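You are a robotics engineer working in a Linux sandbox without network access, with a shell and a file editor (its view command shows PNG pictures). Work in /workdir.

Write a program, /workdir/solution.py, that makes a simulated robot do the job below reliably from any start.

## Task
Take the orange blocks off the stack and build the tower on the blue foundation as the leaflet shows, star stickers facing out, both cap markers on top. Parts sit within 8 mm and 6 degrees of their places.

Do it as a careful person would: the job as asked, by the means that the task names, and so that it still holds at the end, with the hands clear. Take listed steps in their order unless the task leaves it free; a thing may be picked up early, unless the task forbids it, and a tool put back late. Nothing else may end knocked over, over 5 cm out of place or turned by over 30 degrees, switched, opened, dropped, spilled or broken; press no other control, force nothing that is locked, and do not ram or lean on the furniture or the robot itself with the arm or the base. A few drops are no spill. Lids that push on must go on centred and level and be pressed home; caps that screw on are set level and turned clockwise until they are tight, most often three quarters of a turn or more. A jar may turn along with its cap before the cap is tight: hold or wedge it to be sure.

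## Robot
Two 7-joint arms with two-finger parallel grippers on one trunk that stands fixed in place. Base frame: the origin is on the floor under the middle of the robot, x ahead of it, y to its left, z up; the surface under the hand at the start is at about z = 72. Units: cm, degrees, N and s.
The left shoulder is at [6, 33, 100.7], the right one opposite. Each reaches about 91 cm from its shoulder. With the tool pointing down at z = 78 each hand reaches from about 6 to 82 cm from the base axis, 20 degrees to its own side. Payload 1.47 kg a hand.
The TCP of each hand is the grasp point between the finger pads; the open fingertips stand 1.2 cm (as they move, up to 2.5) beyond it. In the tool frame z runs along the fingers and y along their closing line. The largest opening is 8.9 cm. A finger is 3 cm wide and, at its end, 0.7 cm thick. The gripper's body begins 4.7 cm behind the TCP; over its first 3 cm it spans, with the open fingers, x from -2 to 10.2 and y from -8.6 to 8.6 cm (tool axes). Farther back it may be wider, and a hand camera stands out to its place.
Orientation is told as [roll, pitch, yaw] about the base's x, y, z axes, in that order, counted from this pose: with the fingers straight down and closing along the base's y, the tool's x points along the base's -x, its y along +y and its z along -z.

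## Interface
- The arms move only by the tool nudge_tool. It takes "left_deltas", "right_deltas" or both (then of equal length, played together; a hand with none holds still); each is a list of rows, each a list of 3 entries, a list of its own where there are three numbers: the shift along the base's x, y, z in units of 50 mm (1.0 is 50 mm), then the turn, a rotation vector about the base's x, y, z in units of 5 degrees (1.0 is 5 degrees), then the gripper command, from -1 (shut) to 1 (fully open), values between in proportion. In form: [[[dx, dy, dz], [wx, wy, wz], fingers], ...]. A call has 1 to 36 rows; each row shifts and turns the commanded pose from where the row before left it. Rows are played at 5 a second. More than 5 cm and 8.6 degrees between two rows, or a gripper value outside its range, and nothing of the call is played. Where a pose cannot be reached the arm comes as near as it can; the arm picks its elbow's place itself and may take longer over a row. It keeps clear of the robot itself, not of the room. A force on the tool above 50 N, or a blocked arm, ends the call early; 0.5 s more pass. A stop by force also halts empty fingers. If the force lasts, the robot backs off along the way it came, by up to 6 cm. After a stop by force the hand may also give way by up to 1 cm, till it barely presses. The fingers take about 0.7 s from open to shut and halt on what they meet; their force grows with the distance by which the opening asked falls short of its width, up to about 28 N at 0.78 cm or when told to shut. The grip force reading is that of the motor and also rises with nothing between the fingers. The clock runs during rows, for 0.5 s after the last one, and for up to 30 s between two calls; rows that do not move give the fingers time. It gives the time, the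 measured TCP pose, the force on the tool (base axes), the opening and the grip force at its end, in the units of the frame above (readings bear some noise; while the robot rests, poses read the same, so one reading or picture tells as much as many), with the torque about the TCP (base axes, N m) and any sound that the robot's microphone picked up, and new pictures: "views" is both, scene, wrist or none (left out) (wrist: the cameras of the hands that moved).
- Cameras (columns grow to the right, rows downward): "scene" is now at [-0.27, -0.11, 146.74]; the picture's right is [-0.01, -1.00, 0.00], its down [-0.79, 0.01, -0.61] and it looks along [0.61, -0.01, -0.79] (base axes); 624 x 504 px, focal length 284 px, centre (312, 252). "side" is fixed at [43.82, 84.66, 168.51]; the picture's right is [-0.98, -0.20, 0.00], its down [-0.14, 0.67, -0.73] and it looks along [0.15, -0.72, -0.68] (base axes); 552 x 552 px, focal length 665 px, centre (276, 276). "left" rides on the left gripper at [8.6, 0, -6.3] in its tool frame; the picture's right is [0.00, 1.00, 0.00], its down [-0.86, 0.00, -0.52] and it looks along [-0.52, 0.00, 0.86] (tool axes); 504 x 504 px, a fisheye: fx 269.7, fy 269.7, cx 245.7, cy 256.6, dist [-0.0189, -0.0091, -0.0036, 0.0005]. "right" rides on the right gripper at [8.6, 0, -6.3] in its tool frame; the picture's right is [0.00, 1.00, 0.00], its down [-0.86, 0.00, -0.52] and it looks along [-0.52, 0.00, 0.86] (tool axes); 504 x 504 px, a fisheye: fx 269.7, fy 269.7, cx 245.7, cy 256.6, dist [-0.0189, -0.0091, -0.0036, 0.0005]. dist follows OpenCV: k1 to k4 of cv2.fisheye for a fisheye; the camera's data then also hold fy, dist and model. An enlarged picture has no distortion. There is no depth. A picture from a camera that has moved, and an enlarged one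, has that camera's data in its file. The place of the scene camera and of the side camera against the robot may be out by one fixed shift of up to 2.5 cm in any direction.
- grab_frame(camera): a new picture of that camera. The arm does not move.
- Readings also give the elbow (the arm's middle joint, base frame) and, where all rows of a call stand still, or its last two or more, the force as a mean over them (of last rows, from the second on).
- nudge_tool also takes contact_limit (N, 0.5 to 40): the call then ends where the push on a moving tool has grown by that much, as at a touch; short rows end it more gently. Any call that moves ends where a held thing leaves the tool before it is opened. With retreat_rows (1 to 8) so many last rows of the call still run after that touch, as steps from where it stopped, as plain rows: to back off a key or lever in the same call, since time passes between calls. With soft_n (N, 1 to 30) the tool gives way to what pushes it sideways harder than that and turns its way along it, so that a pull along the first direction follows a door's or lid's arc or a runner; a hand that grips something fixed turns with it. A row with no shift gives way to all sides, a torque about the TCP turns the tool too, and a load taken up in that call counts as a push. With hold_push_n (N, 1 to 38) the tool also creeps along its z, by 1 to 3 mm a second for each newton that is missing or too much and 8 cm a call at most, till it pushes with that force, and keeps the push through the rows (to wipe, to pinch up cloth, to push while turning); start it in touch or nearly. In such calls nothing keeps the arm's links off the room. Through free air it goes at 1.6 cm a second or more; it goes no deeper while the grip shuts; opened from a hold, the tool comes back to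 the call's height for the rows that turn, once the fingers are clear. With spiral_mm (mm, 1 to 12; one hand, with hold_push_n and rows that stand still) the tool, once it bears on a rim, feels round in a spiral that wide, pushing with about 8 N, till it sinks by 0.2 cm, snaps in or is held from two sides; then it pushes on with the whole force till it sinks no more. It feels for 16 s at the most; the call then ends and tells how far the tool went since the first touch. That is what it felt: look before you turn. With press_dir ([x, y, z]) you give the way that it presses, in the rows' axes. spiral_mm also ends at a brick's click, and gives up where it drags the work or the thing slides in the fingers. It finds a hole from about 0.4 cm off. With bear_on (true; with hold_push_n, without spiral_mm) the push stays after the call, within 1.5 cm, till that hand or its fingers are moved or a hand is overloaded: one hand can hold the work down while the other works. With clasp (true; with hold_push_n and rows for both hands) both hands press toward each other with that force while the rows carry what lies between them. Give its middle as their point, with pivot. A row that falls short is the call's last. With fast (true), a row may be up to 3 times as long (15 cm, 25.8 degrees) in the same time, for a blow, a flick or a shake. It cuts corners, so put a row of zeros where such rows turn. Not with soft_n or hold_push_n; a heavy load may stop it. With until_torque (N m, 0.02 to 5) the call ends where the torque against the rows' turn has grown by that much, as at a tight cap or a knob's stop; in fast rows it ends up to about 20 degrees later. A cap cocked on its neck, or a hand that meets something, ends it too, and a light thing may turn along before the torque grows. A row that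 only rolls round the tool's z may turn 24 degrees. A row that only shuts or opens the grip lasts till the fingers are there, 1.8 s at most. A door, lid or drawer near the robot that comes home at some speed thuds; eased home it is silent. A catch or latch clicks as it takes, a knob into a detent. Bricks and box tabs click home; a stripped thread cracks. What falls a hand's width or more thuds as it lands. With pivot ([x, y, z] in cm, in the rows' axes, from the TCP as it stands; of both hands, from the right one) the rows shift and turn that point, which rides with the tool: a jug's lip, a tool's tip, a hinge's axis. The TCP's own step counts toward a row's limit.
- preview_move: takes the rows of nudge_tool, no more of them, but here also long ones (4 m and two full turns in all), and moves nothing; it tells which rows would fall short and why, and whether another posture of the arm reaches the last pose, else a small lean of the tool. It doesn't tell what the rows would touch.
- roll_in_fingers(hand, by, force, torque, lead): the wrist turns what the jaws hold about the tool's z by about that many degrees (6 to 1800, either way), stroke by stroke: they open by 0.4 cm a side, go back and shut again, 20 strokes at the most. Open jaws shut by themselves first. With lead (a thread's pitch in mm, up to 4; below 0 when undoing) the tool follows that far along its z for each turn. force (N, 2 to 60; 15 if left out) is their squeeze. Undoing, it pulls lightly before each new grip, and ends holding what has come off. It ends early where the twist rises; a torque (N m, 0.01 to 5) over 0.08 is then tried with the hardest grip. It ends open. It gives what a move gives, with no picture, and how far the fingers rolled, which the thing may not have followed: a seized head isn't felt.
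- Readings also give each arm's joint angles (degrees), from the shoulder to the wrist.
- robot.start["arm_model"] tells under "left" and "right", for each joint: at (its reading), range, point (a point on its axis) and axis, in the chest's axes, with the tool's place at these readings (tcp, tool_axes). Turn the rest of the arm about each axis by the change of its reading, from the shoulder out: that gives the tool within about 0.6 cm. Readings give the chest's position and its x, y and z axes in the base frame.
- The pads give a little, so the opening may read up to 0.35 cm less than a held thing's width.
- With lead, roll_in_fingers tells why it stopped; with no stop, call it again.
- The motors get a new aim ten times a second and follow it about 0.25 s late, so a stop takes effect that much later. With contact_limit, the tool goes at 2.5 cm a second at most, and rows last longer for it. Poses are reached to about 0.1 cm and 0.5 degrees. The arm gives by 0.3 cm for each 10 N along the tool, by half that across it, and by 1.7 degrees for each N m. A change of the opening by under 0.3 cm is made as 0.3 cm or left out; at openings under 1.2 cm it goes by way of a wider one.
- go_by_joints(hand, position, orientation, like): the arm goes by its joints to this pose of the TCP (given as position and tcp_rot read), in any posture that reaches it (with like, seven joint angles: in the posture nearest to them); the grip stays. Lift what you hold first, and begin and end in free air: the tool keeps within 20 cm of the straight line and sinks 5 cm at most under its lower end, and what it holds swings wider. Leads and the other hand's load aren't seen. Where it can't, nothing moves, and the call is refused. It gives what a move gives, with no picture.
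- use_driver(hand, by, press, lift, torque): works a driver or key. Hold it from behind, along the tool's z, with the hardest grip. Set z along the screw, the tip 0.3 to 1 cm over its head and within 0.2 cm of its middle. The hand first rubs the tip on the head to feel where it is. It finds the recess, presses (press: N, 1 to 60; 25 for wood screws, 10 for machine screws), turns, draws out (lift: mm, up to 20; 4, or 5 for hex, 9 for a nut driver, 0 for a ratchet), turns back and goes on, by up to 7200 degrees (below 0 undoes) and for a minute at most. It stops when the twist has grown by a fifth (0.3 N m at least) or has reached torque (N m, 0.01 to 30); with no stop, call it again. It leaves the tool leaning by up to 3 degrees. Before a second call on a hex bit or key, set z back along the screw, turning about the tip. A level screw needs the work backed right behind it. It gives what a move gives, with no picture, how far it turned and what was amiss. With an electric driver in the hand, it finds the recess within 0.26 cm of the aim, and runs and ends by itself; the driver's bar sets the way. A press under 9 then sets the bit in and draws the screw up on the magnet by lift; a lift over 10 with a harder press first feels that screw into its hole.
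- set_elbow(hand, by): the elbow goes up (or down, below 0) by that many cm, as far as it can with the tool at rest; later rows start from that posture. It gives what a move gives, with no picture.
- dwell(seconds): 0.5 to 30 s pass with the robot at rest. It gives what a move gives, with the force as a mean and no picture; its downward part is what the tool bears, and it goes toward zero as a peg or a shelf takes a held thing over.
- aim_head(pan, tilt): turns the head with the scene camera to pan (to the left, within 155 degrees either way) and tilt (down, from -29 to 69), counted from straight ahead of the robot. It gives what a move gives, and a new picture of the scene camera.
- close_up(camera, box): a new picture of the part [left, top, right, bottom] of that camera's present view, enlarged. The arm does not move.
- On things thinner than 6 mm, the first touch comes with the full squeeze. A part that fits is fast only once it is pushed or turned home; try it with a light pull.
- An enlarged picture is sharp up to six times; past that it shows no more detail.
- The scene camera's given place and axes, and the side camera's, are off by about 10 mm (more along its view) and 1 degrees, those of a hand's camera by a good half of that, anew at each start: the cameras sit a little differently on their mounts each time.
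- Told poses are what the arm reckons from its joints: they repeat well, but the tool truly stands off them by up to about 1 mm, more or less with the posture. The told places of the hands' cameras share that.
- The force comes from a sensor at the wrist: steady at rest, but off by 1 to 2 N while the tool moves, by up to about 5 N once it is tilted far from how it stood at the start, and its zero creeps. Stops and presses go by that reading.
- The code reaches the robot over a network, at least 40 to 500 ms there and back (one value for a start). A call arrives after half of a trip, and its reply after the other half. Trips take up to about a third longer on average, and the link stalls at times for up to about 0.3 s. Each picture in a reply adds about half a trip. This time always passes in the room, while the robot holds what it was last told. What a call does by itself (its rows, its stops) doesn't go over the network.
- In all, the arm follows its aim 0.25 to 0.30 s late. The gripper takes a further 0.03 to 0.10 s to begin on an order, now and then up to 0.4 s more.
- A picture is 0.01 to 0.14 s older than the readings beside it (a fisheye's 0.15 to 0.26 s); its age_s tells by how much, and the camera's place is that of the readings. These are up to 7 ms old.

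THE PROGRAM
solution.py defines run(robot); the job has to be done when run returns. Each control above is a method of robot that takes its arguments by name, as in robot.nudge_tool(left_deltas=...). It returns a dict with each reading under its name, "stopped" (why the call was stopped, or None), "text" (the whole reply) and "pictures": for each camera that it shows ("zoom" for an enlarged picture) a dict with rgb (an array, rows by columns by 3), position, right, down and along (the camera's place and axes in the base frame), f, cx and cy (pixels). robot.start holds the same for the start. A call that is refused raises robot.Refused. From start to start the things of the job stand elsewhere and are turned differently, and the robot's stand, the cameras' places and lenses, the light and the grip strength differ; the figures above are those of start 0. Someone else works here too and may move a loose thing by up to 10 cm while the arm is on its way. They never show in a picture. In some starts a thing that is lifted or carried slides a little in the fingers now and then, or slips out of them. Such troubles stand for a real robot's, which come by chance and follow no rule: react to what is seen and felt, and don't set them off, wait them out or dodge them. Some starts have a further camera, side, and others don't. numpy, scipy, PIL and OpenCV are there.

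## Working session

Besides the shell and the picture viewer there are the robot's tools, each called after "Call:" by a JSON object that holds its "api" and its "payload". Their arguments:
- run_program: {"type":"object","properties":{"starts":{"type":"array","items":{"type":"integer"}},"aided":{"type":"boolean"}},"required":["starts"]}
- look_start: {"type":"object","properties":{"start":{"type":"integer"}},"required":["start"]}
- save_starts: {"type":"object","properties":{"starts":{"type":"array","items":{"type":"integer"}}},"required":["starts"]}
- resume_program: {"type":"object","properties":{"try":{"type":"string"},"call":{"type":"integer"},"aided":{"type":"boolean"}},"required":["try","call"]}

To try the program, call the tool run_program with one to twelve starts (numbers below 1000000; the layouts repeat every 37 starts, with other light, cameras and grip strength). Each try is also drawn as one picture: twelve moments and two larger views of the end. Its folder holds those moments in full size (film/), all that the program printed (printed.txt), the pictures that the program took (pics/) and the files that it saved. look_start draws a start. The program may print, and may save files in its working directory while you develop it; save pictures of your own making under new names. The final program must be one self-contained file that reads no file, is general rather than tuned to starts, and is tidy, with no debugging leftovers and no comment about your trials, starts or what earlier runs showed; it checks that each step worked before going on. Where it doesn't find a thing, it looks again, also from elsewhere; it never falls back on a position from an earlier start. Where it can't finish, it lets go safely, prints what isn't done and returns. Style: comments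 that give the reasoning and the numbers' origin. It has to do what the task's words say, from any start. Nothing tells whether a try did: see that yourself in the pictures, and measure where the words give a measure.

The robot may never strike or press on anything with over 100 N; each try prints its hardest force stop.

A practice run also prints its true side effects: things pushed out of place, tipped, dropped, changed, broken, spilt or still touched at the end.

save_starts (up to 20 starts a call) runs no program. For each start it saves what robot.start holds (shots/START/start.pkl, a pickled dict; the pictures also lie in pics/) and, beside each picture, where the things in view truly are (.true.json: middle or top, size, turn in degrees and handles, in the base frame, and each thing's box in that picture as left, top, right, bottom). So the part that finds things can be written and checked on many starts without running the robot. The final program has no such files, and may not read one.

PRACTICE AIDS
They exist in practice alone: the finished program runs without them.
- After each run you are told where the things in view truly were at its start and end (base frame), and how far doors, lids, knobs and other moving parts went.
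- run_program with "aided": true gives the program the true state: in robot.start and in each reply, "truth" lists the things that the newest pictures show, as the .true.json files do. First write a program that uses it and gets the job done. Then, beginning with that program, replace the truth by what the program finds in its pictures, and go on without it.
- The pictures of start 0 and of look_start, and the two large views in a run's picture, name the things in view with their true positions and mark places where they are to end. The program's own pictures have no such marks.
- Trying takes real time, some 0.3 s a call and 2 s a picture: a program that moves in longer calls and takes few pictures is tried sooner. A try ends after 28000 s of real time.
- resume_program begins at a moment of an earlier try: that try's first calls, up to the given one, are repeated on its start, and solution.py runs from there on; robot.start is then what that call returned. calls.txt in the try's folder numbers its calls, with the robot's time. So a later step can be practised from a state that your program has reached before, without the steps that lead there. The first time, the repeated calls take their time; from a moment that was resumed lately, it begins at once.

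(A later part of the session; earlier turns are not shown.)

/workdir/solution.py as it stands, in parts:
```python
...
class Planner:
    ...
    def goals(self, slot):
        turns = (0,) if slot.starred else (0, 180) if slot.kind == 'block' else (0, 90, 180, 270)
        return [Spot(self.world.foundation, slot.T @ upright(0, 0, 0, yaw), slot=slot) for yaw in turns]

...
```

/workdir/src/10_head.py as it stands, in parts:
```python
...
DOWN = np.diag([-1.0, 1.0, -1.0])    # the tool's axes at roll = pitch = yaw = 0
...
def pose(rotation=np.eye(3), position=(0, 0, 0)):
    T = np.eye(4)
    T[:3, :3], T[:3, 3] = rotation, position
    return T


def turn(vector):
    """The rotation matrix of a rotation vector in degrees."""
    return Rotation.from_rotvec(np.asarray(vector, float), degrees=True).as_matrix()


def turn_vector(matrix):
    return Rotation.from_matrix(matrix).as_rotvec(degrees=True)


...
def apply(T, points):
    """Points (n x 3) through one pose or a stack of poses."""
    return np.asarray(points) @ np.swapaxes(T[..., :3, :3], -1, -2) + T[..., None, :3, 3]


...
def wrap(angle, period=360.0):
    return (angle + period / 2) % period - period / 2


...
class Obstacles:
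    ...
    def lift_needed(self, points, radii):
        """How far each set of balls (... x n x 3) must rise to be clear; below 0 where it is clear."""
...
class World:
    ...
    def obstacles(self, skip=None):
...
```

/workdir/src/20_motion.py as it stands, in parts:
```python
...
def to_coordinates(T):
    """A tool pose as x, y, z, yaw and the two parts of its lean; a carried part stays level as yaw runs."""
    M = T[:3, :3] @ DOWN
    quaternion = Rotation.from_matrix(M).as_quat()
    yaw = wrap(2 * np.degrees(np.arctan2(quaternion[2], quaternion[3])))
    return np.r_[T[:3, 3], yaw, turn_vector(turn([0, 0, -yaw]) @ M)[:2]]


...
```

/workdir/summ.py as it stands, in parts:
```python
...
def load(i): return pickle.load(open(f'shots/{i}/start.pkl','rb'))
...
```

```bash
cd /workdir && cat dev/aided.py dev/log.py iksim.py mock0.py offplan.py showlog.py ortho.py truth.py
```

```text
import pickle, time
class Eyes:
    def __init__(s,robot,world): s.robot,s.world,s.n,s.known,s.t,s.tilt=robot,world,0,[],0,0; s.t0=time.time()
    def now(s): return s.robot.dwell(seconds=0.5)['t']
    def look(s,arm):
        r=s.robot.grab_frame(camera=arm.hand); p=dict(r['pictures'][arm.hand]); s.n+=1
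        import inspect; where=inspect.stack()[1].function
        p['png']=cv2.imencode('.png',p.pop('rgb'))[1]
        rec=dict(p=p,T=arm.T,gap=arm.gap,hand=arm.hand,truth=r['truth'],where=where,parts=[(q.kind,q.T.copy(),q.starred) for q in s.world.parts],focus=getattr(s,'focus',None))
        pickle.dump(rec,open(f'look{s.n:03d}.pkl','wb')); return rec
    def things(s,pictures):
        out={}
        for p in pictures:
            for t in p['truth']: out[(t['name'],tuple(t['centre']))]=t
        return list(out.values())
    def kind(s,t): return {'practice block':'block','starred practice block':'block','cap marker':'cap','foundation plate':'foundation','stack plate':'stack','leaflet':'leaflet'}[t['name']]
    def pose_of(s,t,like=None):
        k=s.kind(t); yaw=t['yaw']+(90 if k in('block','stack','leaflet') else 0)
        if like is not None: yaw=yaw_of(like)+wrap(yaw-yaw_of(like),90 if k=='cap' else 180)
        return upright(t['centre'][0],t['centre'][1],t['centre'][2]-t['size'][2]/2,yaw)
    def discover(s,pictures):
        w=s.world; T=s.things(pictures)
        for t in T:
            k=s.kind(t); q=Part(k,s.pose_of(t,np.eye(4)),t['name'].startswith('star')); w.parts.append(q)
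            if k in('foundation','stack'): setattr(w,k,q)
            if k in('foundation','stack','cap'): q.T[2,3]=72
        low=[q for q in w.parts if q.kind=='block' and q.T[2,3]<80]
        print('found',[q.kind for q in w.parts])
        if w.stack is None:
            w.stack=Part('stack',upright(*np.mean([q.T[:2,3] for q in low],0),72,yaw_of(low[0].T))); w.parts.append(w.stack)
        for q in w.parts:
            if q.kind=='block': q.plate=w.stack
    def nearest(s,kind,T,pictures):
        c=[t for t in s.things(pictures) if s.kind(t)==kind]
        return min(c,key=lambda t:np.linalg.norm(s.pose_of(t)[:3,3]-T[:3,3])) if c else None
    def confirm(s,part,pictures):
        s.focus=s.world.parts.index(part)
        t=s.nearest(part.kind,part.T,pictures)
        if t is None: print('   not in truth',part.kind); return True
        T=s.pose_of(t,part.T); s.tilt=t['tilt']; d=difference(T,part.T)
        if d[0]>0.5 or d[1]>2: print('   MOVED',part.kind,np.round(T[:3,3]-part.T[:3,3],1),round(d[1]),t['tilt'])
        if d[0]>5: return False
        if part.kind in('foundation','stack'): T[2,3]=72
        s.world.move(part,T); return True
    def in_hand(s,arm,part,held,pictures):
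        P=arm.T@held; t=s.nearest(part.kind,P,pictures); h=t['size'][2]/2
        d=np.array(t['centre'])-apply(P,[(0,0,h)])[0]; dy=wrap(yaw_of(s.pose_of(t,P))-yaw_of(P))
        print('   in hand',np.round(P[:3,:3].T@d,2),'yaw',round(dy,1),'tilt',t['tilt'],'model tilt',round(tilt_of(P),1),'gap',arm.gap)
        if t['tilt']>tilt_of(P)+3: return held
        return inverse(arm.T)@shifted(P,d)
    def debug(s,what,arm,part,held):
        if what!='hover': print('  ',what,arm.gap,arm.force)
    def search(s,pictures,part):
        T=s.things(pictures); w=s.world
        for k in('foundation','stack'):
            q=getattr(w,k); t=s.nearest(k,q.T,pictures)
            if t:
                P=s.pose_of(t,q.T); P[2,3]=72
                if difference(P,q.T)[0]>0.5: print('   plate moved',k,P[:3,3]-q.T[:3,3],difference(P,q.T))
                w.move(q,P)
        lost=[]
        for q in w.parts:
            if q.kind in('block','cap'):
                t=s.nearest(q.kind,q.T,pictures)
                if np.linalg.norm(s.pose_of(t)[:3,3]-q.T[:3,3])<1 and t in T and t['tilt']<3: T.remove(t); q.T=s.pose_of(t,q.T)
                else: lost.append(q)
        for q in lost:
            c=[t for t in T if s.kind(t)==q.kind]; print('   lost',q.kind,q.T[:3,3],c)
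            if len(c)!=1 or c[0]['tilt']>3: raise GiveUp('lost')
            q.T=s.pose_of(c[0],q.T)
            if q.T[2,3]<73: q.plate=None
    def finish(s,job):
        print('done',s.now(),'real',round(time.time()-s.t0))

import json as _json
class Logged:
    def __init__(s,robot):
        s.r=robot; s.start=robot.start; s.Refused=robot.Refused; s.f=open('log.jsonl','w'); s.n=0
    def __getattr__(s,name):
        def call(**k):
            r=getattr(s.r,name)(**k); s.n+=1
            rec={a:b for a,b in r.items() if a not in('pictures','text','truth')}
            rec['extra']=[x for x in r['text'].split('\n') if not x.startswith(('left_','right_','t:','chest','head'))]
            rec['truth']=[(t['name'],t['centre'],t['yaw'],t['tilt']) for t in r.get('truth') or []]
            s.f.write(_json.dumps(dict(n=s.n,call=name,args=k,reply=rec),default=lambda o:np.asarray(o).tolist())+'\n'); s.f.flush()
            return r
        return call
_run=run
def run(robot):
    import sys
    out=sys.stdout; 
    with open('out.txt','w',buffering=1) as f, contextlib.redirect_stdout(f):
        try: _run(Logged(robot))
        except Exception:
            import traceback; print(traceback.format_exc())
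    print('\n'.join(l[:200] for l in open('out.txt').read().split('\n') if any(w in l for w in('TROUBLE','MOVED','gave','done','Error','lost','not ')))[-900:])
import json,sys,pickle,numpy as np
exec(open('/workdir/src/10_head.py').read())
class Kin:
    def __init__(s,start,h):
        m=start['arm_model'][h]; s.q0=np.array(m['at']); s.P=np.array(m['point'])+start['chest position']; s.A=np.array(m['axis']); s.A/=np.linalg.norm(s.A,axis=1)[:,None]
        s.T0=pose(Rotation.from_matrix(np.array(m['tool_axes']).T).as_matrix(),np.array(m['tcp'])+start['chest position']); s.rng=np.array(m['range'])
    def fk(s,q):
        M=np.eye(4); P=[];A=[]
        for k in range(7):
            P.append(apply(M,[s.P[k]])[0]); A.append(M[:3,:3]@s.A[k]); R=turn(s.A[k]*(q[k]-s.q0[k])); M=M@pose(R,s.P[k]-R@s.P[k])
        T=M@s.T0; P=np.array(P);A=np.array(A)
        return T,np.vstack([np.cross(A,T[:3,3]-P).T/100,A.T]),P
    def step(s,q,G,W=np.ones(7)):
        for _ in range(4):
            T,J,P=s.fk(q); e=np.r_[(G[:3,3]-T[:3,3])/100,np.radians(turn_vector(G[:3,:3]@T[:3,:3].T))]
            q=q+np.degrees(W*(J.T@np.linalg.solve((J*W)@J.T+1e-5*np.eye(6),e)))
        return q
if __name__=='__main__':
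    d=sys.argv[1]; st=pickle.load(open(f"shots/{int(d.split('start')[1])%37}/start.pkl",'rb')); K={h:Kin(st,h) for h in HANDS}
    prev=st
    for l in open(f'runs/{d}/log.jsonl'):
        r=json.loads(l); q=r['reply']
        if r['call']!='nudge_tool': continue
        h=[k for k in r['args'] if k.endswith('deltas')][0].split('_')[0]; rows=r['args'][h+'_deltas']
        if len(rows)>10 and not q['stopped']:
            j=np.array(prev[h+'_joint angles'],float); G=K[h].fk(j)[0]
            for a,w,g in rows:
                for _ in range(3): G=pose(turn(np.array(w)*5/3)@G[:3,:3],G[:3,3]+np.array(a)*5/3); j=K[h].step(j,G)
            print(r['n'],h[0],np.round(q[h+'_joint angles']).astype(int),np.round(j-q[h+'_joint angles']).astype(int))
        prev=q
import pickle,sys,io,contextlib as cl
exec(open('/workdir/solution.py').read())
src=open('/workdir/offplan.py').read(); exec(src[src.index('from truth'):src.index('def tag')])
class Robot:
    def __init__(s,i):
        s.start=pickle.load(open(f'/workdir/shots/{i}/start.pkl','rb')); s.r=dict(s.start); s.t=0; s.i=i; s.width=5.3
    def nudge_tool(s,contact_limit=None,**k):
        for key,rows in k.items():
            h=key.split('_')[0]; assert 1<=len(rows)<=36
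            R=Rotation.from_euler('xyz',s.r[h+'_tcp_rot'],degrees=True).as_matrix(); p=np.array(s.r[h+'_position'])
            for d,w,g in rows:
                assert np.linalg.norm(d)<=1 and np.linalg.norm(w)*5<=8.6,(d,w)
                p=p+5*np.array(d); R=turn(5*np.array(w))@R
            s.t+=len(rows)*.2+.6
            s.r[h+'_position']=p; s.r[h+'_tcp_rot']=Rotation.from_matrix(R).as_euler('xyz',degrees=True); s.r[h+'_finger_gap']=max(4.45*(g+1),s.width)
        s.r['stopped']=None; return s.r
class Eyes:
    tilt=0
    def __init__(s,robot,w): s.robot,s.w=robot,w
    def now(s): return s.robot.t
    def look(s,arm): return None
    def discover(s,p): vars(s.w).update(vars(world(s.robot.i)))
    def confirm(s,part,p): s.robot.width=0.8 if part.kind=='cap' else 5.3; return True
    def in_hand(s,arm,part,held,p): return held
    def debug(s,*a): pass
    def search(s,*a): pass
    def finish(s,j): print('done',s.robot.t)
for i in [int(a) for a in sys.argv[1:]] or range(37):
    o=io.StringIO()
    with cl.redirect_stdout(o): run(Robot(i))
    print(i,[l for l in o.getvalue().split('\n') if 'TROUBLE' in l or 'gave' in l or 'done' in l],flush=True)
import sys,time,pickle
exec(''.join(open(f'/workdir/src/{f}').read() for f in ('10_head.py','20_motion.py','25_arm.py','40_plan.py')))
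from truth import layout
def world(i):
    L=layout(i); w=World()
    fx,fy,fa=L['found']; fa=wrap(fa+90,180)-90
    w.foundation=Part('foundation',upright(fx,fy,72,fa)); w.stack=Part('stack',upright(*L['stack'][:2],72,L['stack'][2]))
    w.parts=[w.foundation,w.stack]
    for x in (-1,1):
        for y in (-1,0,1):
            for l in (0,1)[:1+(y>=0)]:
                w.parts.append(Part('block',w.stack.T@upright(x*PITCH,y*PITCH,3+l*LAYER),y<0,w.stack))
    for c in L['caps']: w.parts.append(Part('cap',upright(c[0],c[1],72,c[2])))
    return w
def tag(c):
    lean=np.degrees(np.arcsin(c.grip[2,0])); return f" {c.hand[0].upper()}{lean:.0f}"+(f't{abs(c.spot.tip)}' if c.spot.tip else '')+('' if c.spot.slot else '>')
if __name__=='__main__':
  for i in [int(a) for a in sys.argv[1:]] or range(37):
    st=pickle.load(open(f'/workdir/shots/{i}/start.pkl','rb')); w=world(i); t0=time.time()
    P=Planner(w,{h:Reach(st,h) for h in HANDS}); steps=tower_steps(); out=''; slots=sum(steps,[])
    for k,step in enumerate(steps):
        order=min((step,step[::-1]),key=lambda o:P.rehearse(o,slots))
        for slot in order:
            c=P.rescue(slots) if slot.kind=='block' else None
            if c: out+=' cap'+tag(c)+str(c.spot.local[:2,3].round()); c.spot.receive(c.part)
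            for n in range(4):
                cost,c=P.next_carry(slot,slots)
                if c is None: out+=' FAIL'; c=Carry('x',P.candidates(slot,slots)[0],None,P.goals(slot)[0])
                else: out+=tag(c)
                if c.spot.receive(c.part): break
        out+=' |'
    print(i,out,f'{time.time()-t0:.1f}s',flush=True)
import json,sys,numpy as np
d=sys.argv[1]; L=[json.loads(l) for l in open(f'runs/{d}/log.jsonl')]
a=int(sys.argv[2]); b=int(sys.argv[3]) if len(sys.argv)>3 else None
for r in (L[a:b] if a<0 else L[a-1:b]):
    q=r['reply']; hs=[k.split('_')[0] for k in r['args'] if k.endswith('deltas')] or ([r['args']['hand']] if 'hand' in r['args'] else [])
    if not hs: continue
    h=hs[0]; rows=r['args'].get(h+'_deltas',[])
    print(r['n'],q['t'],h[0],len(rows),'p',q[h+'_position'],q[h+'_tcp_rot'],'q',np.round(q[h+'_joint angles']).astype(int).tolist(),'e',np.round(q[h+'_elbow']).astype(int).tolist(),'F',q[h+'_contact_force'],q[h+'_finger_gap'],[x[:170] for x in q['extra'] if 'joints allow' not in x])
import pickle,numpy as np,cv2,sys
def proj(p,P):
    d=P-np.array(p['position']); x,y,z=d@np.array(p['right']),d@np.array(p['down']),d@np.array(p['along'])
    if p.get('model'):
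        r=np.hypot(x,y); t=np.arctan2(r,z); k=p['dist']; s=t*(1+k[0]*t**2+k[1]*t**4+k[2]*t**6+k[3]*t**8)/r
        s[t>1.1]=1e3
        return p['f']*x*s+p['cx'],p['fy']*y*s+p['cy']
    z=np.where(z>1,z,1e-3); return p['f']*x/z+p['cx'],p['f']*y/z+p['cy']
def ortho(p,z=72,S=2):
    xs=np.arange(120,0,-1/S); ys=np.arange(90,-120,-1/S); X,Y=np.meshgrid(xs,ys,indexing='ij')
    u,v=proj(p,np.dstack([X,Y,X*0+z])); im=cv2.remap(p['rgb'],u.astype('f'),v.astype('f'),cv2.INTER_LINEAR)[...,::-1].copy()
    for x in range(0,120,20): cv2.line(im,(0,(120-x)*S),(6,(120-x)*S),(0,0,255)); cv2.putText(im,str(x),(6,(120-x)*S),0,.35,(0,0,255))
    for y in range(-100,90,20): cv2.line(im,((90-y)*S,0),((90-y)*S,999),(0,255,0) if y==-80 else (90,90,90)); cv2.putText(im,str(y),((90-y)*S,10),0,.35,(0,0,255))
    return im
if __name__=='__main__':
    ims=[]
    for i in map(int,sys.argv[2:]):
        s=pickle.load(open(f'shots/{i}/start.pkl','rb')); im=ortho(s['pictures'][sys.argv[1]]); cv2.putText(im,str(i),(5,30),0,.7,(255,255,0),2); ims.append(im)
    cv2.imwrite('v/m.png',np.vstack([np.hstack(ims[i:i+4]) for i in range(0,len(ims),4)]))
import json,glob,numpy as np,pickle
def Rz2(a): a=np.radians(a); return np.array([[np.cos(a),-np.sin(a)],[np.sin(a),np.cos(a)]])
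def layout(i):
    T={}
    for f in glob.glob(f'/workdir/shots/{i}/pics/*.true.json'):
        for t in json.load(open(f))['things']: T[(t['name'],tuple(t['centre']))]=t
    T=list(T.values())
    F=[t for t in T if t['name'].startswith('found')][0]
    st=sorted([t for t in T if t['name'].startswith('star')],key=lambda t:t['centre'][0])
    d=np.array(st[1]['centre'][:2])-st[0]['centre'][:2]; a=np.degrees(np.arctan2(d[1],d[0]))
    c=np.mean([t['centre'][:2] for t in T if 'block' in t['name'] and t['centre'][2]<85],0)
    caps=[(t['centre'][0],t['centre'][1],t['yaw']) for t in T if t['name'].startswith('cap')]
    return dict(found=(F['centre'][0],F['centre'][1],F['yaw']),stack=(c[0],c[1],a),caps=caps)
```

```bash
cd /workdir && ls runs runs/013_start13 && cat runs/013_start13/out.txt | head -60; python3 - <<'E'
import pickle
s=pickle.load(open('shots/0/start.pkl','rb'))
print(s.keys())
import json
print(json.dumps(s['arm_model'],indent=None))
print(s['text'][:3000])
E
```

```text
runs:
003_start24
004_start24
005_start24
006_start24
007_start18
008_start29
009_start29
010_start29
010_start5
011_start29
011_start5
011_start7
012_start29
012_start5
012_start7
013_start0
013_start1
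013_start13
013_start14
013_start15
013_start18
013_start25
013_start29
013_start34
013_start4
013_start5
013_start8

runs/013_start13:
calls.txt
film
film.png
log.jsonl
look001.pkl
look002.pkl
look003.pkl
look004.pkl
look005.pkl
look006.pkl
look007.pkl
look008.pkl
look009.pkl
look010.pkl
look011.pkl
look012.pkl
look013.pkl
look014.pkl
look015.pkl
look016.pkl
look017.pkl
look018.pkl
look019.pkl
look020.pkl
look021.pkl
look022.pkl
look023.pkl
look024.pkl
look025.pkl
out.txt
pics
printed.txt
solution.py
found ['foundation', 'block', 'block', 'block', 'block', 'block', 'block', 'block', 'block', 'block', 'block', 'cap', 'cap']
56s None right lean 0 tip 0.0 [ 79.3 -28.2  72. ] [59.8 -2.  72. ]
   gripped 0.8 [0.  0.4 0. ]
   lifted 0.8 [ 0.1  0.2 -1.1]
   in hand [ 0.02 -0.04 -0.12] yaw 0.2 tilt 0 model tilt 0.2 gap 0.8
   seat [ 0.05 -0.01 -0.02] [ 0.  -0.1  0. ] stopped in row 12 (right hand): the forc
   placed [0.02 0.11 0.  ] 0.0 0
88s step 2, block 1 right lean 20 tip 0 [53.1 22.1 85.2] [ 43.9 -47.3  75. ]
   gripped 5.28 [0.2 0.4 2.2]
   lifted 5.28 [ 0.   0.2 -2. ]
   in hand [-0.07  0.03  0.05] yaw -0.1 tilt 0 model tilt 0.2 gap 5.28
   seat [0.06 0.06 0.05] [ 0.   0.1 -1.9] stopped in row 12 (right hand): the forc
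   placed [ 0.11  0.08 -0.05] 0.0 0
124s step 2, block 2 left lean 30 tip 0 [73.8 22.4 85.2] [ 45. -37.  75.]
   gripped 5.28 [-0.4 -0.3  0.3]
   lifted 5.28 [-0.2  0.4 -1.7]
   TROUBLE the left arm was stopped: stopped in row 5 (left hand): the held thing left the tool; the commanded pose is now the measured one 0.0 [ 66.06  15.59 103.96]
   lost block [73.8  22.4  85.15] [{'name': 'practice block', 'centre': [73.9, 18.7, 92.8], 'size': [10.1, 20.3, 12.7], 'yaw': -87.0, 'tilt': 18, 'foot_top_z': [85.2, 100.4]}]
gave up: lost
done 201.8 real 257
dict_keys(['stopped', 'text', 't', 'left_position', 'left_tcp_rot', 'left_contact_force', 'left_torque', 'left_finger_gap', 'left_gripper_force', 'left_joint angles', 'left_elbow', 'right_position', 'right_tcp_rot', 'right_contact_force', 'right_torque', 'right_finger_gap', 'right_gripper_force', 'right_joint angles', 'right_elbow', 'chest position', 'chest axes', 'head pan, tilt', 'pictures', 'arm_model'])
{"left": {"at": [-39.98, -12.74, -5.27, 99.43, -1.19, 93.27, 134.71], "range": [[-175.0, 175.0], [-116.0, 118.0], [-175.0, 175.0], [-3.0, 181.0], [-175.0, 175.0], [-95.0, 178.0], [-175.0, 175.0]], "point": [[6.0, 33.0, 0.0], [6.0, 33.0, 0.0], [1.05, 28.85, 28.58], [4.65, 32.49, 29.73], [28.32, 56.55, 39.41], [28.32, 56.55, 39.41], [33.67, 61.95, 29.71]], "axis": [[0.0, 0.0, -1.0], [-0.6426, 0.7662, 0.0], [0.169, 0.1417, -0.9754], [-0.7085, 0.7054, -0.0203], [-0.7036, -0.7083, -0.0568], [-0.7095, 0.7047, 0.0004], [0.0005, -0.0001, 1.0]], "slides": [false, false, false, false, false, false, false], "tcp": [33.67, 61.95, 14.73], "tool_axes": [[-1.0, 0.0016, 0.0005], [0.0016, 1.0, 0.0001], [-0.0005, 0.0001, -1.0]]}, "right": {"at": [72.82, -21.43, -41.1, 114.83, -13.99, 82.03, -144.36], "range": [[-175.0, 175.0], [-116.0, 118.0],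 [-175.0, 175.0], [-3.0, 181.0], [-175.0, 175.0], [-95.0, 178.0], [-175.0, 175.0]], "point": [[6.0, -33.0, 0.0], [6.0, -33.0, 0.0], [2.84, -43.23, 27.27], [7.22, -40.73, 28.72], [36.7, -21.82, 31.33], [36.7, -21.82, 31.33], [42.84, -17.38, 21.61]], "axis": [[0.0, 0.0, 1.0], [-0.9554, 0.2953, 0.0], [-0.1079, -0.3491, 0.9308], [-0.5393, 0.8072, 0.2402], [0.8033, 0.5787, -0.141], [-0.5844, 0.8115, 0.001], [-0.0026, -0.0006, -1.0]], "slides": [false, false, false, false, false, false, false], "tcp": [42.8, -17.39, 6.63], "tool_axes": [[-1.0, -0.002, 0.0026], [-0.002, 1.0, -0.0006], [-0.0026, -0.0006, -1.0]]}}
t: 0.0
left_position: [33.67, 61.93, 115.44]
left_tcp_rot: [0.0, 0.0, -0.1]
left_contact_force: [0.0, 0.0, 0.0]
left_torque: [0.0, 0.0, 0.0]
left_finger_gap: 8.89
left_gripper_force: 0.1
left_joint angles: [-40.0, -12.7, -5.3, 99.4, -1.2, 93.3, 134.7]
left_elbow: [4.61, 32.49, 130.4]
right_position: [42.8, -17.39, 107.33]
right_tcp_rot: [0.0, 0.1, 0.1]
right_contact_force: [0.0, 0.0, 0.0]
right_torque: [0.0, 0.0, 0.0]
right_finger_gap: 8.89
right_gripper_force: 0.0
right_joint angles: [72.8, -21.4, -41.1, 114.8, -14.0, 82.0, -144.4]
right_elbow: [7.23, -40.71, 129.41]
chest position: [0.0, -0.0, 100.7]
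chest axes: [[1.0, 0.0, 0.0], [0.0, 1.0, 0.0], [0.0, 0.0, 1.0]]
head pan, tilt: [-0.6, 52.3]
```

```bash
cd /workdir && cp solution.py exp/aided_013.py && cat > src/22_joints.py <<'E'


class Joints:
    """An arm's joints, from robot.start['arm_model'], to foresee what posture a path will leave it in.

    The arm follows rows with the least joint motion, so its posture depends on the whole way it has come.
    """

    def __init__(self, start, hand):
        model = start['arm_model'][hand]
        chest = pose(np.array(start['chest axes']).T, start['chest position'])
        self.rest, self.range = np.array(model['at']), np.array(model['range'])
        self.points = apply(chest, model['point'])
        self.axes = np.array(model['axis']) @ chest[:3, :3].T
        self.axes /= np.linalg.norm(self.axes, axis=1, keepdims=True)
        self.tool = chest @ pose(Rotation.from_matrix(np.array(model['tool_axes']).T).as_matrix(), model['tcp'])
        self.twists = np.zeros((7, 4, 4))
        self.twists[:, :3, :3] = np.cross(np.eye(3), self.axes[:, None])
        self.twists[:, :3, 3] = np.cross(self.points, self.axes)

    def forward(self, angles):
        """The tool's pose, and each joint's point and axis, for one set of angles or a stack of them."""
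        change = np.radians(angles - self.rest)[..., None, None]
        links = np.eye(4) + np.sin(change) * self.twists + (1 - np.cos(change)) * (self.twists @ self.twists)
        for k in range(1, 7):
            links[..., k, :, :] = links[..., k - 1, :, :] @ links[..., k, :, :]
        points = (links[..., :3, :3] @ self.points[..., None])[..., 0] + links[..., :3, 3]
        return links[..., 6, :, :] @ self.tool, points, (links[..., :3, :3] @ self.axes[..., None])[..., 0]

    def toward(self, angles, goals, free=np.ones(7)):
        """One step of least joint motion (in metres and radians, as the arm weighs them) for a stack of postures."""
        T, points, axes = self.forward(angles)
        miss = np.c_[(goals[..., :3, 3] - T[:, :3, 3]) / 100,
                     np.radians(turn_vector(goals[..., :3, :3] @ T[:, :3, :3].swapaxes(1, 2)))]
        effect = np.concatenate([np.cross(axes, T[:, None, :3, 3] - points) / 100, axes], -1) * free[:, None]
        step = np.degrees(effect @ np.linalg.solve(effect.swapaxes(1, 2) @ effect + 1e-5 * np.eye(6), miss[..., None]))[..., 0]
        return angles + step / np.maximum(abs(step).max(1, keepdims=True) / 15, 1)

    def postures(self, T, swings):
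        """Postures that reach a pose with the elbow up, swung aside by each of these angles of the third joint."""
        x, y = (T[:3, 3] - 20 * T[:3, 2] - self.points[0])[:2]           # about where the wrist is
        heading, mirror = np.degrees(np.arctan2(y, x)), np.sign(self.axes[0, 2])
        roll = wrap(heading - to_coordinates(T)[3] + 180)
        angles = np.array([(mirror * heading, 10, swing, 100, 0, 70, mirror * roll) for swing in swings])
        for _ in range(20):
            angles = self.toward(angles, T, np.array([1, 1, 0, 1, 1, 1, 1.0]))
        return wrap(angles)

    def track(self, angles, poses):
        """The postures (poses x starts x 7) that a stack of postures goes through along closely spaced poses."""
        out = []
        for T in poses:
            angles = self.toward(self.toward(angles, T), T)
            out.append(angles)
        return np.array(out)

    def balls(self, angles):
        """Balls round the elbow, forearm and wrist. The housings stand out 10 cm along their joints' axes."""
        _, points, axes = self.forward(angles)
        elbow, wrist = points[..., 3, :], points[..., 5, :]
        tube = wrist + np.sum((elbow - wrist) * axes[..., 4, :], -1, keepdims=True) * axes[..., 4, :]
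        balls = [wrist + share * (end - wrist) for end in (elbow, tube) for share in (0.2, 0.4, 0.6, 0.8)]
        balls += [point + side * axes[..., joint, :] for side in (-4, 4)
                  for point, joint in ((elbow, 3), (0.75 * elbow + 0.25 * wrist, 3), (wrist, 5), (0.8 * wrist + 0.2 * tube, 5))]
        return np.stack(balls, -2), np.full(len(balls), 6.0)

    def room(self, angles, poses, obstacles):
        """For each tracked start, what is left of its tightest bound; 1 stands for ample, below 0 it fails."""
        ends = np.minimum(angles - self.range[:, 0], self.range[:, 1] - angles).min((0, 2))
        miss = np.linalg.norm(self.forward(angles)[0][..., :3, 3] - poses[:, None, :3, 3], axis=-1).max(0)
        jump = abs(np.diff(angles, axis=0)).max((0, 2))      # large near a singular posture, where forecasts fail
        clearance = -obstacles.lift_needed(*self.balls(angles)).max(0)
        return np.min([(ends - 3) / 15, (0.8 - miss) / 0.6, (14 - jump) / 7, (clearance - 0.5) / 4, np.ones(len(ends))], 0)
E
cat > /tmp/t1.py <<'E'
import pickle,time
exec(''.join(open(f'/workdir/src/{f}').read() for f in ('10_head.py','20_motion.py','22_joints.py')))
def tool_pose(position, camera_side, lean=0.0):
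    return pose(turn([0, 0, camera_side + 180]) @ turn([0, lean, 0]) @ DOWN, position)
st=pickle.load(open('/workdir/shots/0/start.pkl','rb'))
np.set_printoptions(precision=1,suppress=True,linewidth=150)
for h,s in (('left',1),('right',-1)):
    J=Joints(st,h)
    for x,y,c,l in ((29,50,120,0),(44, 44, 0, 45), (44, 16, -40, 40), (46, 8, -90, 0),(40,33,0,0),(40,33,90,0)):
        T=tool_pose((x,y*s,122),c*s,l); t=time.time(); q=J.postures(T,(0,25)); t=time.time()-t
        print(h,q[0],q[1],np.abs(J.forward(q)[0]-T).max().round(4),round(t,4))
E
python3 /tmp/t1.py
```

```text
left [-36.5 -28.4   0.  100.9  -0.  107.5  83.5] [-82.  -33.8  25.  100.2  14.5 110.4  64.3] 0.0 0.0035
left [-24.  -43.6   0.  131.   21.3  52.2 -30.9] [-75.  -52.   25.  127.   56.6  75.1 -56. ] 0.0 0.0029
left [ 17.5 -36.7   0.  124.2  17.3  56.  -27.5] [-26.3 -42.7  25.  121.4  45.7  70.  -48.1] 0.0 0.0028
left [ 32.    7.9   0.   64.6  -0.  107.5 -58. ] [ 11.    8.6  25.   64.6  -3.8 107.6 -55.4] 0.0 0.0027
left [  0.  -19.    0.   93.6  -0.  105.4   0. ] [-36.4 -21.8  25.   93.3   9.4 106.4 -10.3] 0.0 0.0028
left [  0.  -19.    0.   93.6  -0.  105.4  90. ] [-36.4 -21.8  25.   93.3   9.4 106.4  79.6] 0.0 0.0028
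right [-36.5 -28.4   0.  100.9  -0.  107.5  83.5] [-82.  -33.8  25.  100.2  14.5 110.4  64.3] 0.0 0.0032
right [-24.  -43.6   0.  131.   21.3  52.2 -30.9] [-75.1 -52.   25.  127.1  56.7  75.1 -56.1] 0.0 0.0028
right [ 17.4 -36.7   0.  124.2  17.3  56.  -27.5] [-26.4 -42.7  25.  121.4  45.7  70.  -48.1] 0.0 0.0027
right [ 32.    7.9   0.   64.6  -0.  107.5 -58. ] [ 11.    8.6  25.   64.6  -3.8 107.6 -55.4] 0.0 0.0027
right [ -0.  -19.    0.   93.6  -0.  105.4  -0. ] [-36.5 -21.8  25.   93.3   9.4 106.4 -10.4] 0.0 0.0027
right [ -0.  -19.    0.   93.6  -0.  105.4  90. ] [-36.5 -21.8  25.   93.3   9.4 106.4  79.6] 0.0 0.0028
```

```bash
cd /workdir && cat > exp/gbj.py <<'E'

def tool_pose(position, camera_side, lean=0.0):
    return pose(turn([0, 0, camera_side + 180]) @ turn([0, lean, 0]) @ DOWN, position)
def run(robot):
    np.set_printoptions(precision=1,suppress=True,linewidth=150)
    t=0
    for h,s in (('left',1),('right',-1)):
        J=Joints(robot.start,h)
        for n,(x,y,z,c,l,sw) in enumerate(((29,50,122,120,0,0),(44, 44,122, 0, 45,0), (44, 16,122, -40, 40,0),(44, 16,122, -40, 40,25), (46, 8,122, -90, 0,0),(50,33,115,160,0,0),(50,33,115,-160,0,0),(30,-5,112,-60,60,0),(40,70,112,60,60,-20),(29,50,122,120,0,0))):
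            if h=='right' and n not in (0,1,9): continue
            T=tool_pose((x,y*s,z),c*s,l); q=J.postures(T,(sw,))[0]
            try:
                r=robot.go_by_joints(hand=h,position=T[:3,3].tolist(),orientation=Rotation.from_matrix(T[:3,:3]@DOWN).as_euler('xyz',degrees=True).tolist(),like=q.tolist())
                R=Rotation.from_euler('xyz',r[h+'_tcp_rot'],degrees=True).as_matrix()@DOWN
                print(h,n,round(r['t']-t,1),q,r[h+'_joint angles']-q,r[h+'_position']-T[:3,3],turn_vector(R@T[:3,:3].T),r['stopped'],[x[:200] for x in r['text'].split('\n') if not x.startswith(('left_','right_','t:','chest','head'))]); t=r['t']
            except robot.Refused as e: print(h,n,q,'REFUSED',e)
    for by in (-8,30):
        r=robot.set_elbow(hand='left',by=by); print(r['t'],r['left_joint angles'],r['left_elbow'],r['left_position'],[x[:200] for x in r['text'].split('\n') if not x.startswith(('left_','right_','t:','chest','head'))])
E
cat src/10_head.py src/20_motion.py src/22_joints.py exp/gbj.py > solution.py
```

```text
(no output)
```

Call:
{"api": "run_program", "payload": {"starts": [5]}}

```text
start 5: the program ran to its end; ended at 50 s after 15 calls; force stops 0; side effects: none; picture: runs/014_start5/film.png
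truly, at the start (base frame, cm): foundation plate middle [73.8, -11.6, 74.8], turned -170.0 degrees; practice block middle [50.1, 37.5, 91.5], turned -89.0 degrees; practice block middle [70.7, 37.7, 91.5], turned -89.0 degrees; practice block middle [50.0, 47.8, 91.5], turned -89.0 degrees; practice block middle [70.6, 48.0, 91.5], turned -89.0 degrees; practice block middle [50.1, 37.5, 81.3], turned -89.0 degrees; practice block middle [70.7, 37.7, 81.3], turned -89.0 degrees; practice block middle [50.0, 47.8, 81.3], turned -89.0 degrees; practice block middle [70.6, 48.0, 81.3], turned -89.0 degrees; starred practice block middle [50.2, 27.2, 81.3], turned -89.0 degrees; starred practice block middle [70.8, 27.4, 81.3], turned -89.0 degrees; cap marker middle [55.1, -40.2, 76.7], turned -89.0 degrees; cap marker middle [69.7, -49.1, 76.7], turned 92.0 degrees
truly, at the end (base frame, cm): foundation plate middle [73.8, -11.6, 74.8], turned -170.0 degrees; practice block middle [50.1, 37.5, 91.5], turned -89.0 degrees; practice block middle [70.7, 37.7, 91.5], turned -89.0 degrees; practice block middle [50.0, 47.8, 91.5], turned -89.0 degrees; practice block middle [70.6, 48.0, 91.5], turned -89.0 degrees; practice block middle [50.1, 37.5, 81.3], turned -89.0 degrees; practice block middle [70.7, 37.7, 81.3], turned -89.0 degrees; practice block middle [50.0, 47.8, 81.3], turned -89.0 degrees; practice block middle [70.6, 48.0, 81.3], turned -89.0 degrees; starred practice block middle [50.2, 27.2, 81.3], turned -89.0 degrees; starred practice block middle [70.8, 27.4, 81.3], turned -89.0 degrees; cap marker middle [55.1, -40.2, 76.7], turned -89.0 degrees; cap marker middle [69.7, -49.1, 76.7], turned 92.0 degrees
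left 0 1.8 [-36.5 -28.4   0.  100.9  -0.  107.5  83.5] [-1.3 -0.2  0.7  0.1  0.4 -0.  -0.5] [-0.1  0.   0. ] [ 0.1 -0.1  0.1] None []
left 1 3.0 [-24.  -43.7   0.  131.   21.4  52.2 -31. ] [ 1.3  0.2 -0.8 -0.  -1.  -0.2  0.8] [ 0.  0. -0.] [-0.1  0.  -0.1] None []
left 2 2.4 [ 17.4 -36.7   0.  124.2  17.3  56.  -27.5] [-0.1  0.1  0.1 -0.2 -0.1  0.1  0.1] [0. 0. 0.] [0.2 0.1 0.2] None []
left 3 1.9 [-26.4 -42.8  25.  121.5  45.8  70.1 -48.2] [ 1.8  0.5 -1.   0.3 -0.9 -1.   0.5] [ 0.   0.1 -0. ] [-0.2 -0.1 -0.1] None []
left 4 2.0 [ 32.    7.9   0.   64.7  -0.  107.5 -58. ] [ 0.2 -0.1 -0.5  0.   0.3  0.  -0.1] [0.  0.1 0. ] [-0.2  0.1  0.1] None []
left 5 5.9 [ -0.   -5.3   0.   92.6  -0.   92.6 160. ] [-0.3  0.1  0.2 -0.   0.2 -0.  -0.1] [ 0. -0. -0.] [-0.2 -0.  -0. ] None []
left 6 7.1 [  -0.    -5.3    0.    92.6   -0.    92.6 -160. ] [ 0.4  0.1 -0.4 -0.1  0.   0.2  0.1] [-0. -0.  0.] [0.1 0.1 0.1] None []
left 7 3.7 [ 59.4 -38.5   0.  156.1  11.7   2.5 -12. ] [ 0.5  0.  -0.5 -0.  -0.3 -0.2  0.2] [ 0. -0. -0.] [-0.2  0.1 -0. ] None []
left 8 3.3 [-26.9 -26.9 -20.  139.2 -74.4  18.2  73.4] [-1.7  0.2  1.6  0.1  0.2 -0.6  0.4] [ 0.1 -0.1  0. ] [ 0.1 -0.2  0.1] None []
left 9 3.4 [-36.5 -28.4   0.  100.9  -0.  107.5  83.5] [ 0.3  0.1 -0.3 -0.1  0.   0.1  0.1] [-0.   0.1  0. ] [-0.1  0.   0.1] None []
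right 0 5.2 [-36.5 -28.4   0.  100.9   0.  107.5  83.5] [ 1.5 -0.3 -0.8  0.2 -0.4 -0.2  0.6] [0. 0. 0.] [-0.1 -0.3  0.1] None []
right 1 3.0 [-24.  -43.6   0.  131.   21.4  52.2 -31. ] [ 1.1  0.1 -0.7 -0.1 -0.8 -0.   0.4] [-0.  0. -0.] [-0.   0.1  0.2] None []
right 9 3.1 [-36.5 -28.4   0.  100.9   0.  107.5  83.5] [-0.3  0.   0.1 -0.1  0.1 -0.   0.2] [-0. -0.  0.] [-0.1 -0.1 -0.4] None []
48.0 [59.5, -55.0, -35.0, 96.4, -36.0, 127.1, 134.0] [-2.29, 53.1, 120.99] [29.01, 50.03, 122.01] []
49.9 [-7.6, -30.4, -16.8, 100.6, -8.7, 108.7, 95.0] [-4.6, 33.11, 128.5] [29.01, 50.04, 121.97] ['left hand out of reach, approached as far as the arm can: row 1']
```

```bash
cd /workdir
cat > looks.py <<'E'
import pickle,glob,cv2,numpy as np,sys
def load(d,n):
    r=pickle.load(open(f'/workdir/runs/{d}/look{n:03d}.pkl','rb')); p=dict(r['p']); p['rgb']=cv2.imdecode(p['png'],1); r['p']=p; return r
if __name__=='__main__':
    d=sys.argv[1]; cols=int(sys.argv[2]); ims=[]
    for n in map(int,sys.argv[3:]):
        r=load(d,n); im=r['p']['rgb'][...,::-1].copy(); cv2.putText(im,f"{n} {r['hand']} {r['where']}",(5,20),0,.6,(255,255,255),2); ims.append(im)
    while len(ims)%cols: ims.append(ims[0]*0)
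    cv2.imwrite('v/m.png',np.vstack([np.hstack(ims[i:i+cols]) for i in range(0,len(ims),cols)]))
E
python3 looks.py 013_start8 4 1 2 3 4 5 6 7 8
```

```text
(no output)
```

View /workdir/v/m.png

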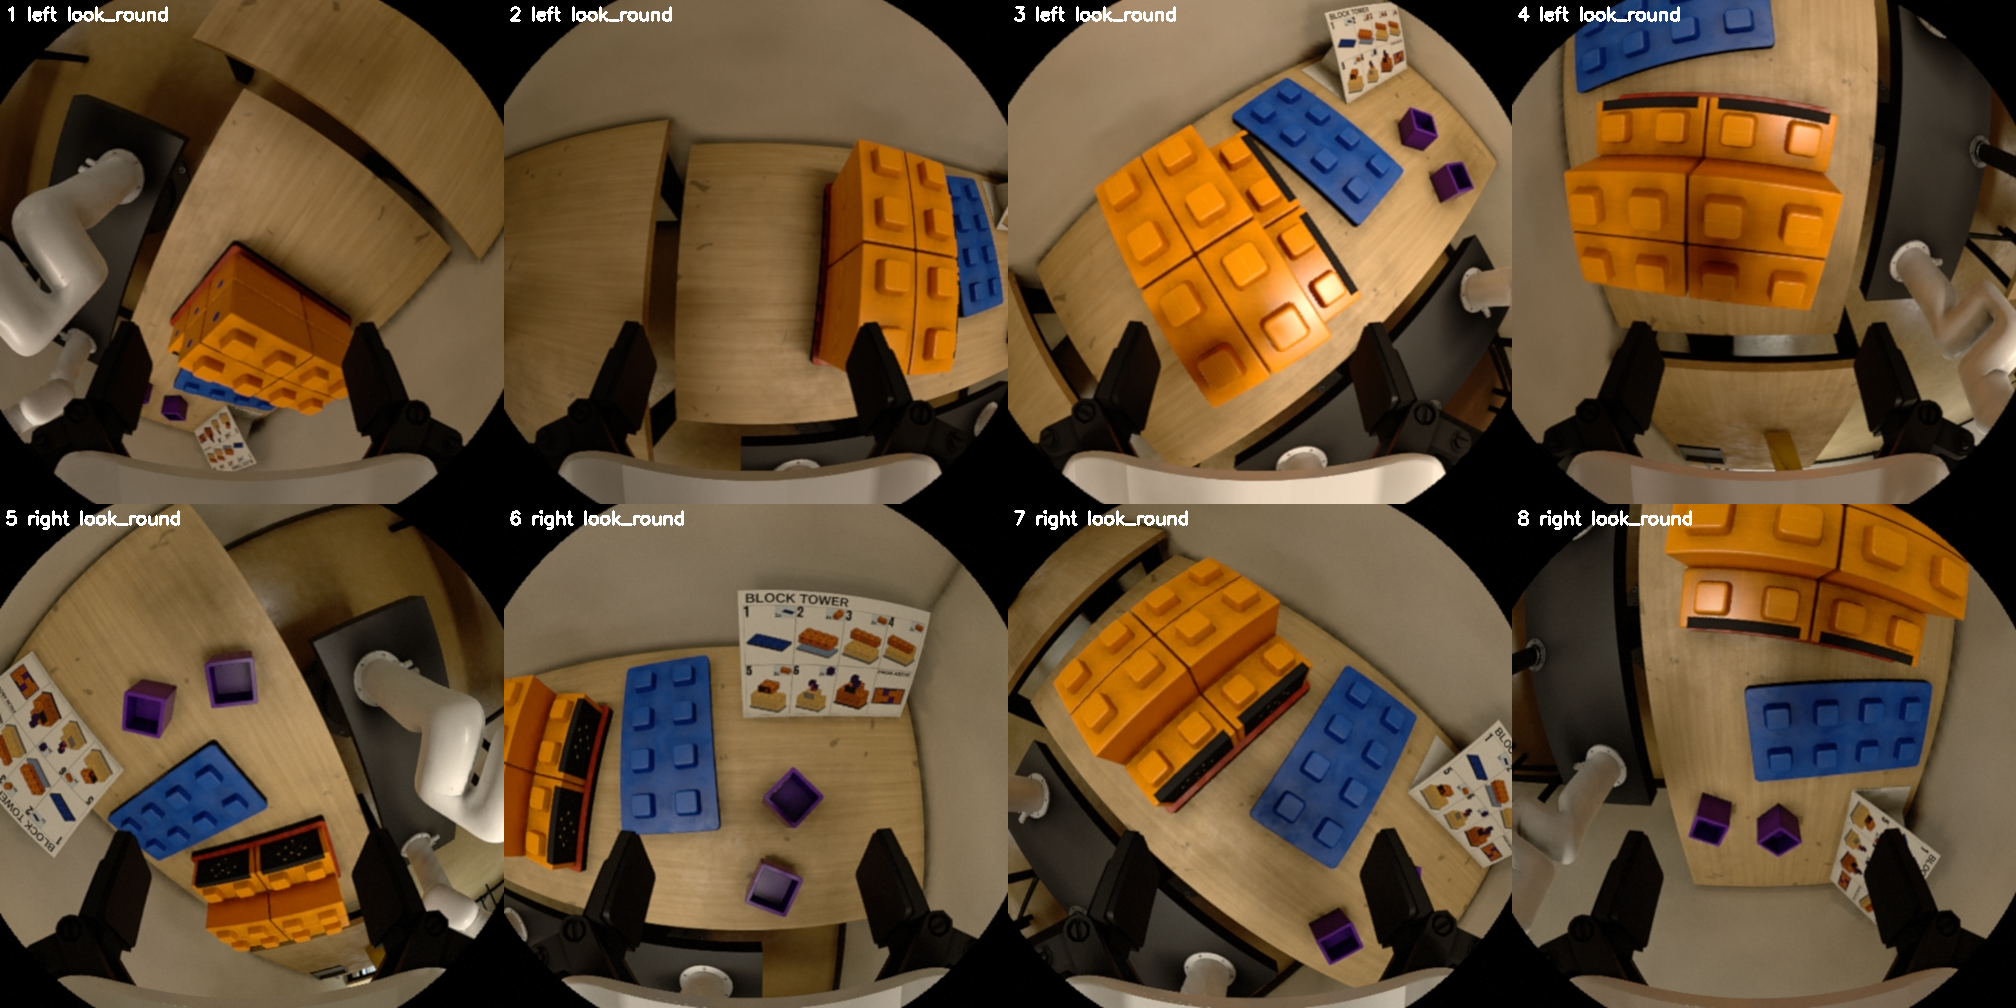

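```bash
cd /workdir && python3 looks.py 013_start8 4 9 10 11 12 29 30 31 32 41 42 43 44
```

```text
(no output)
```

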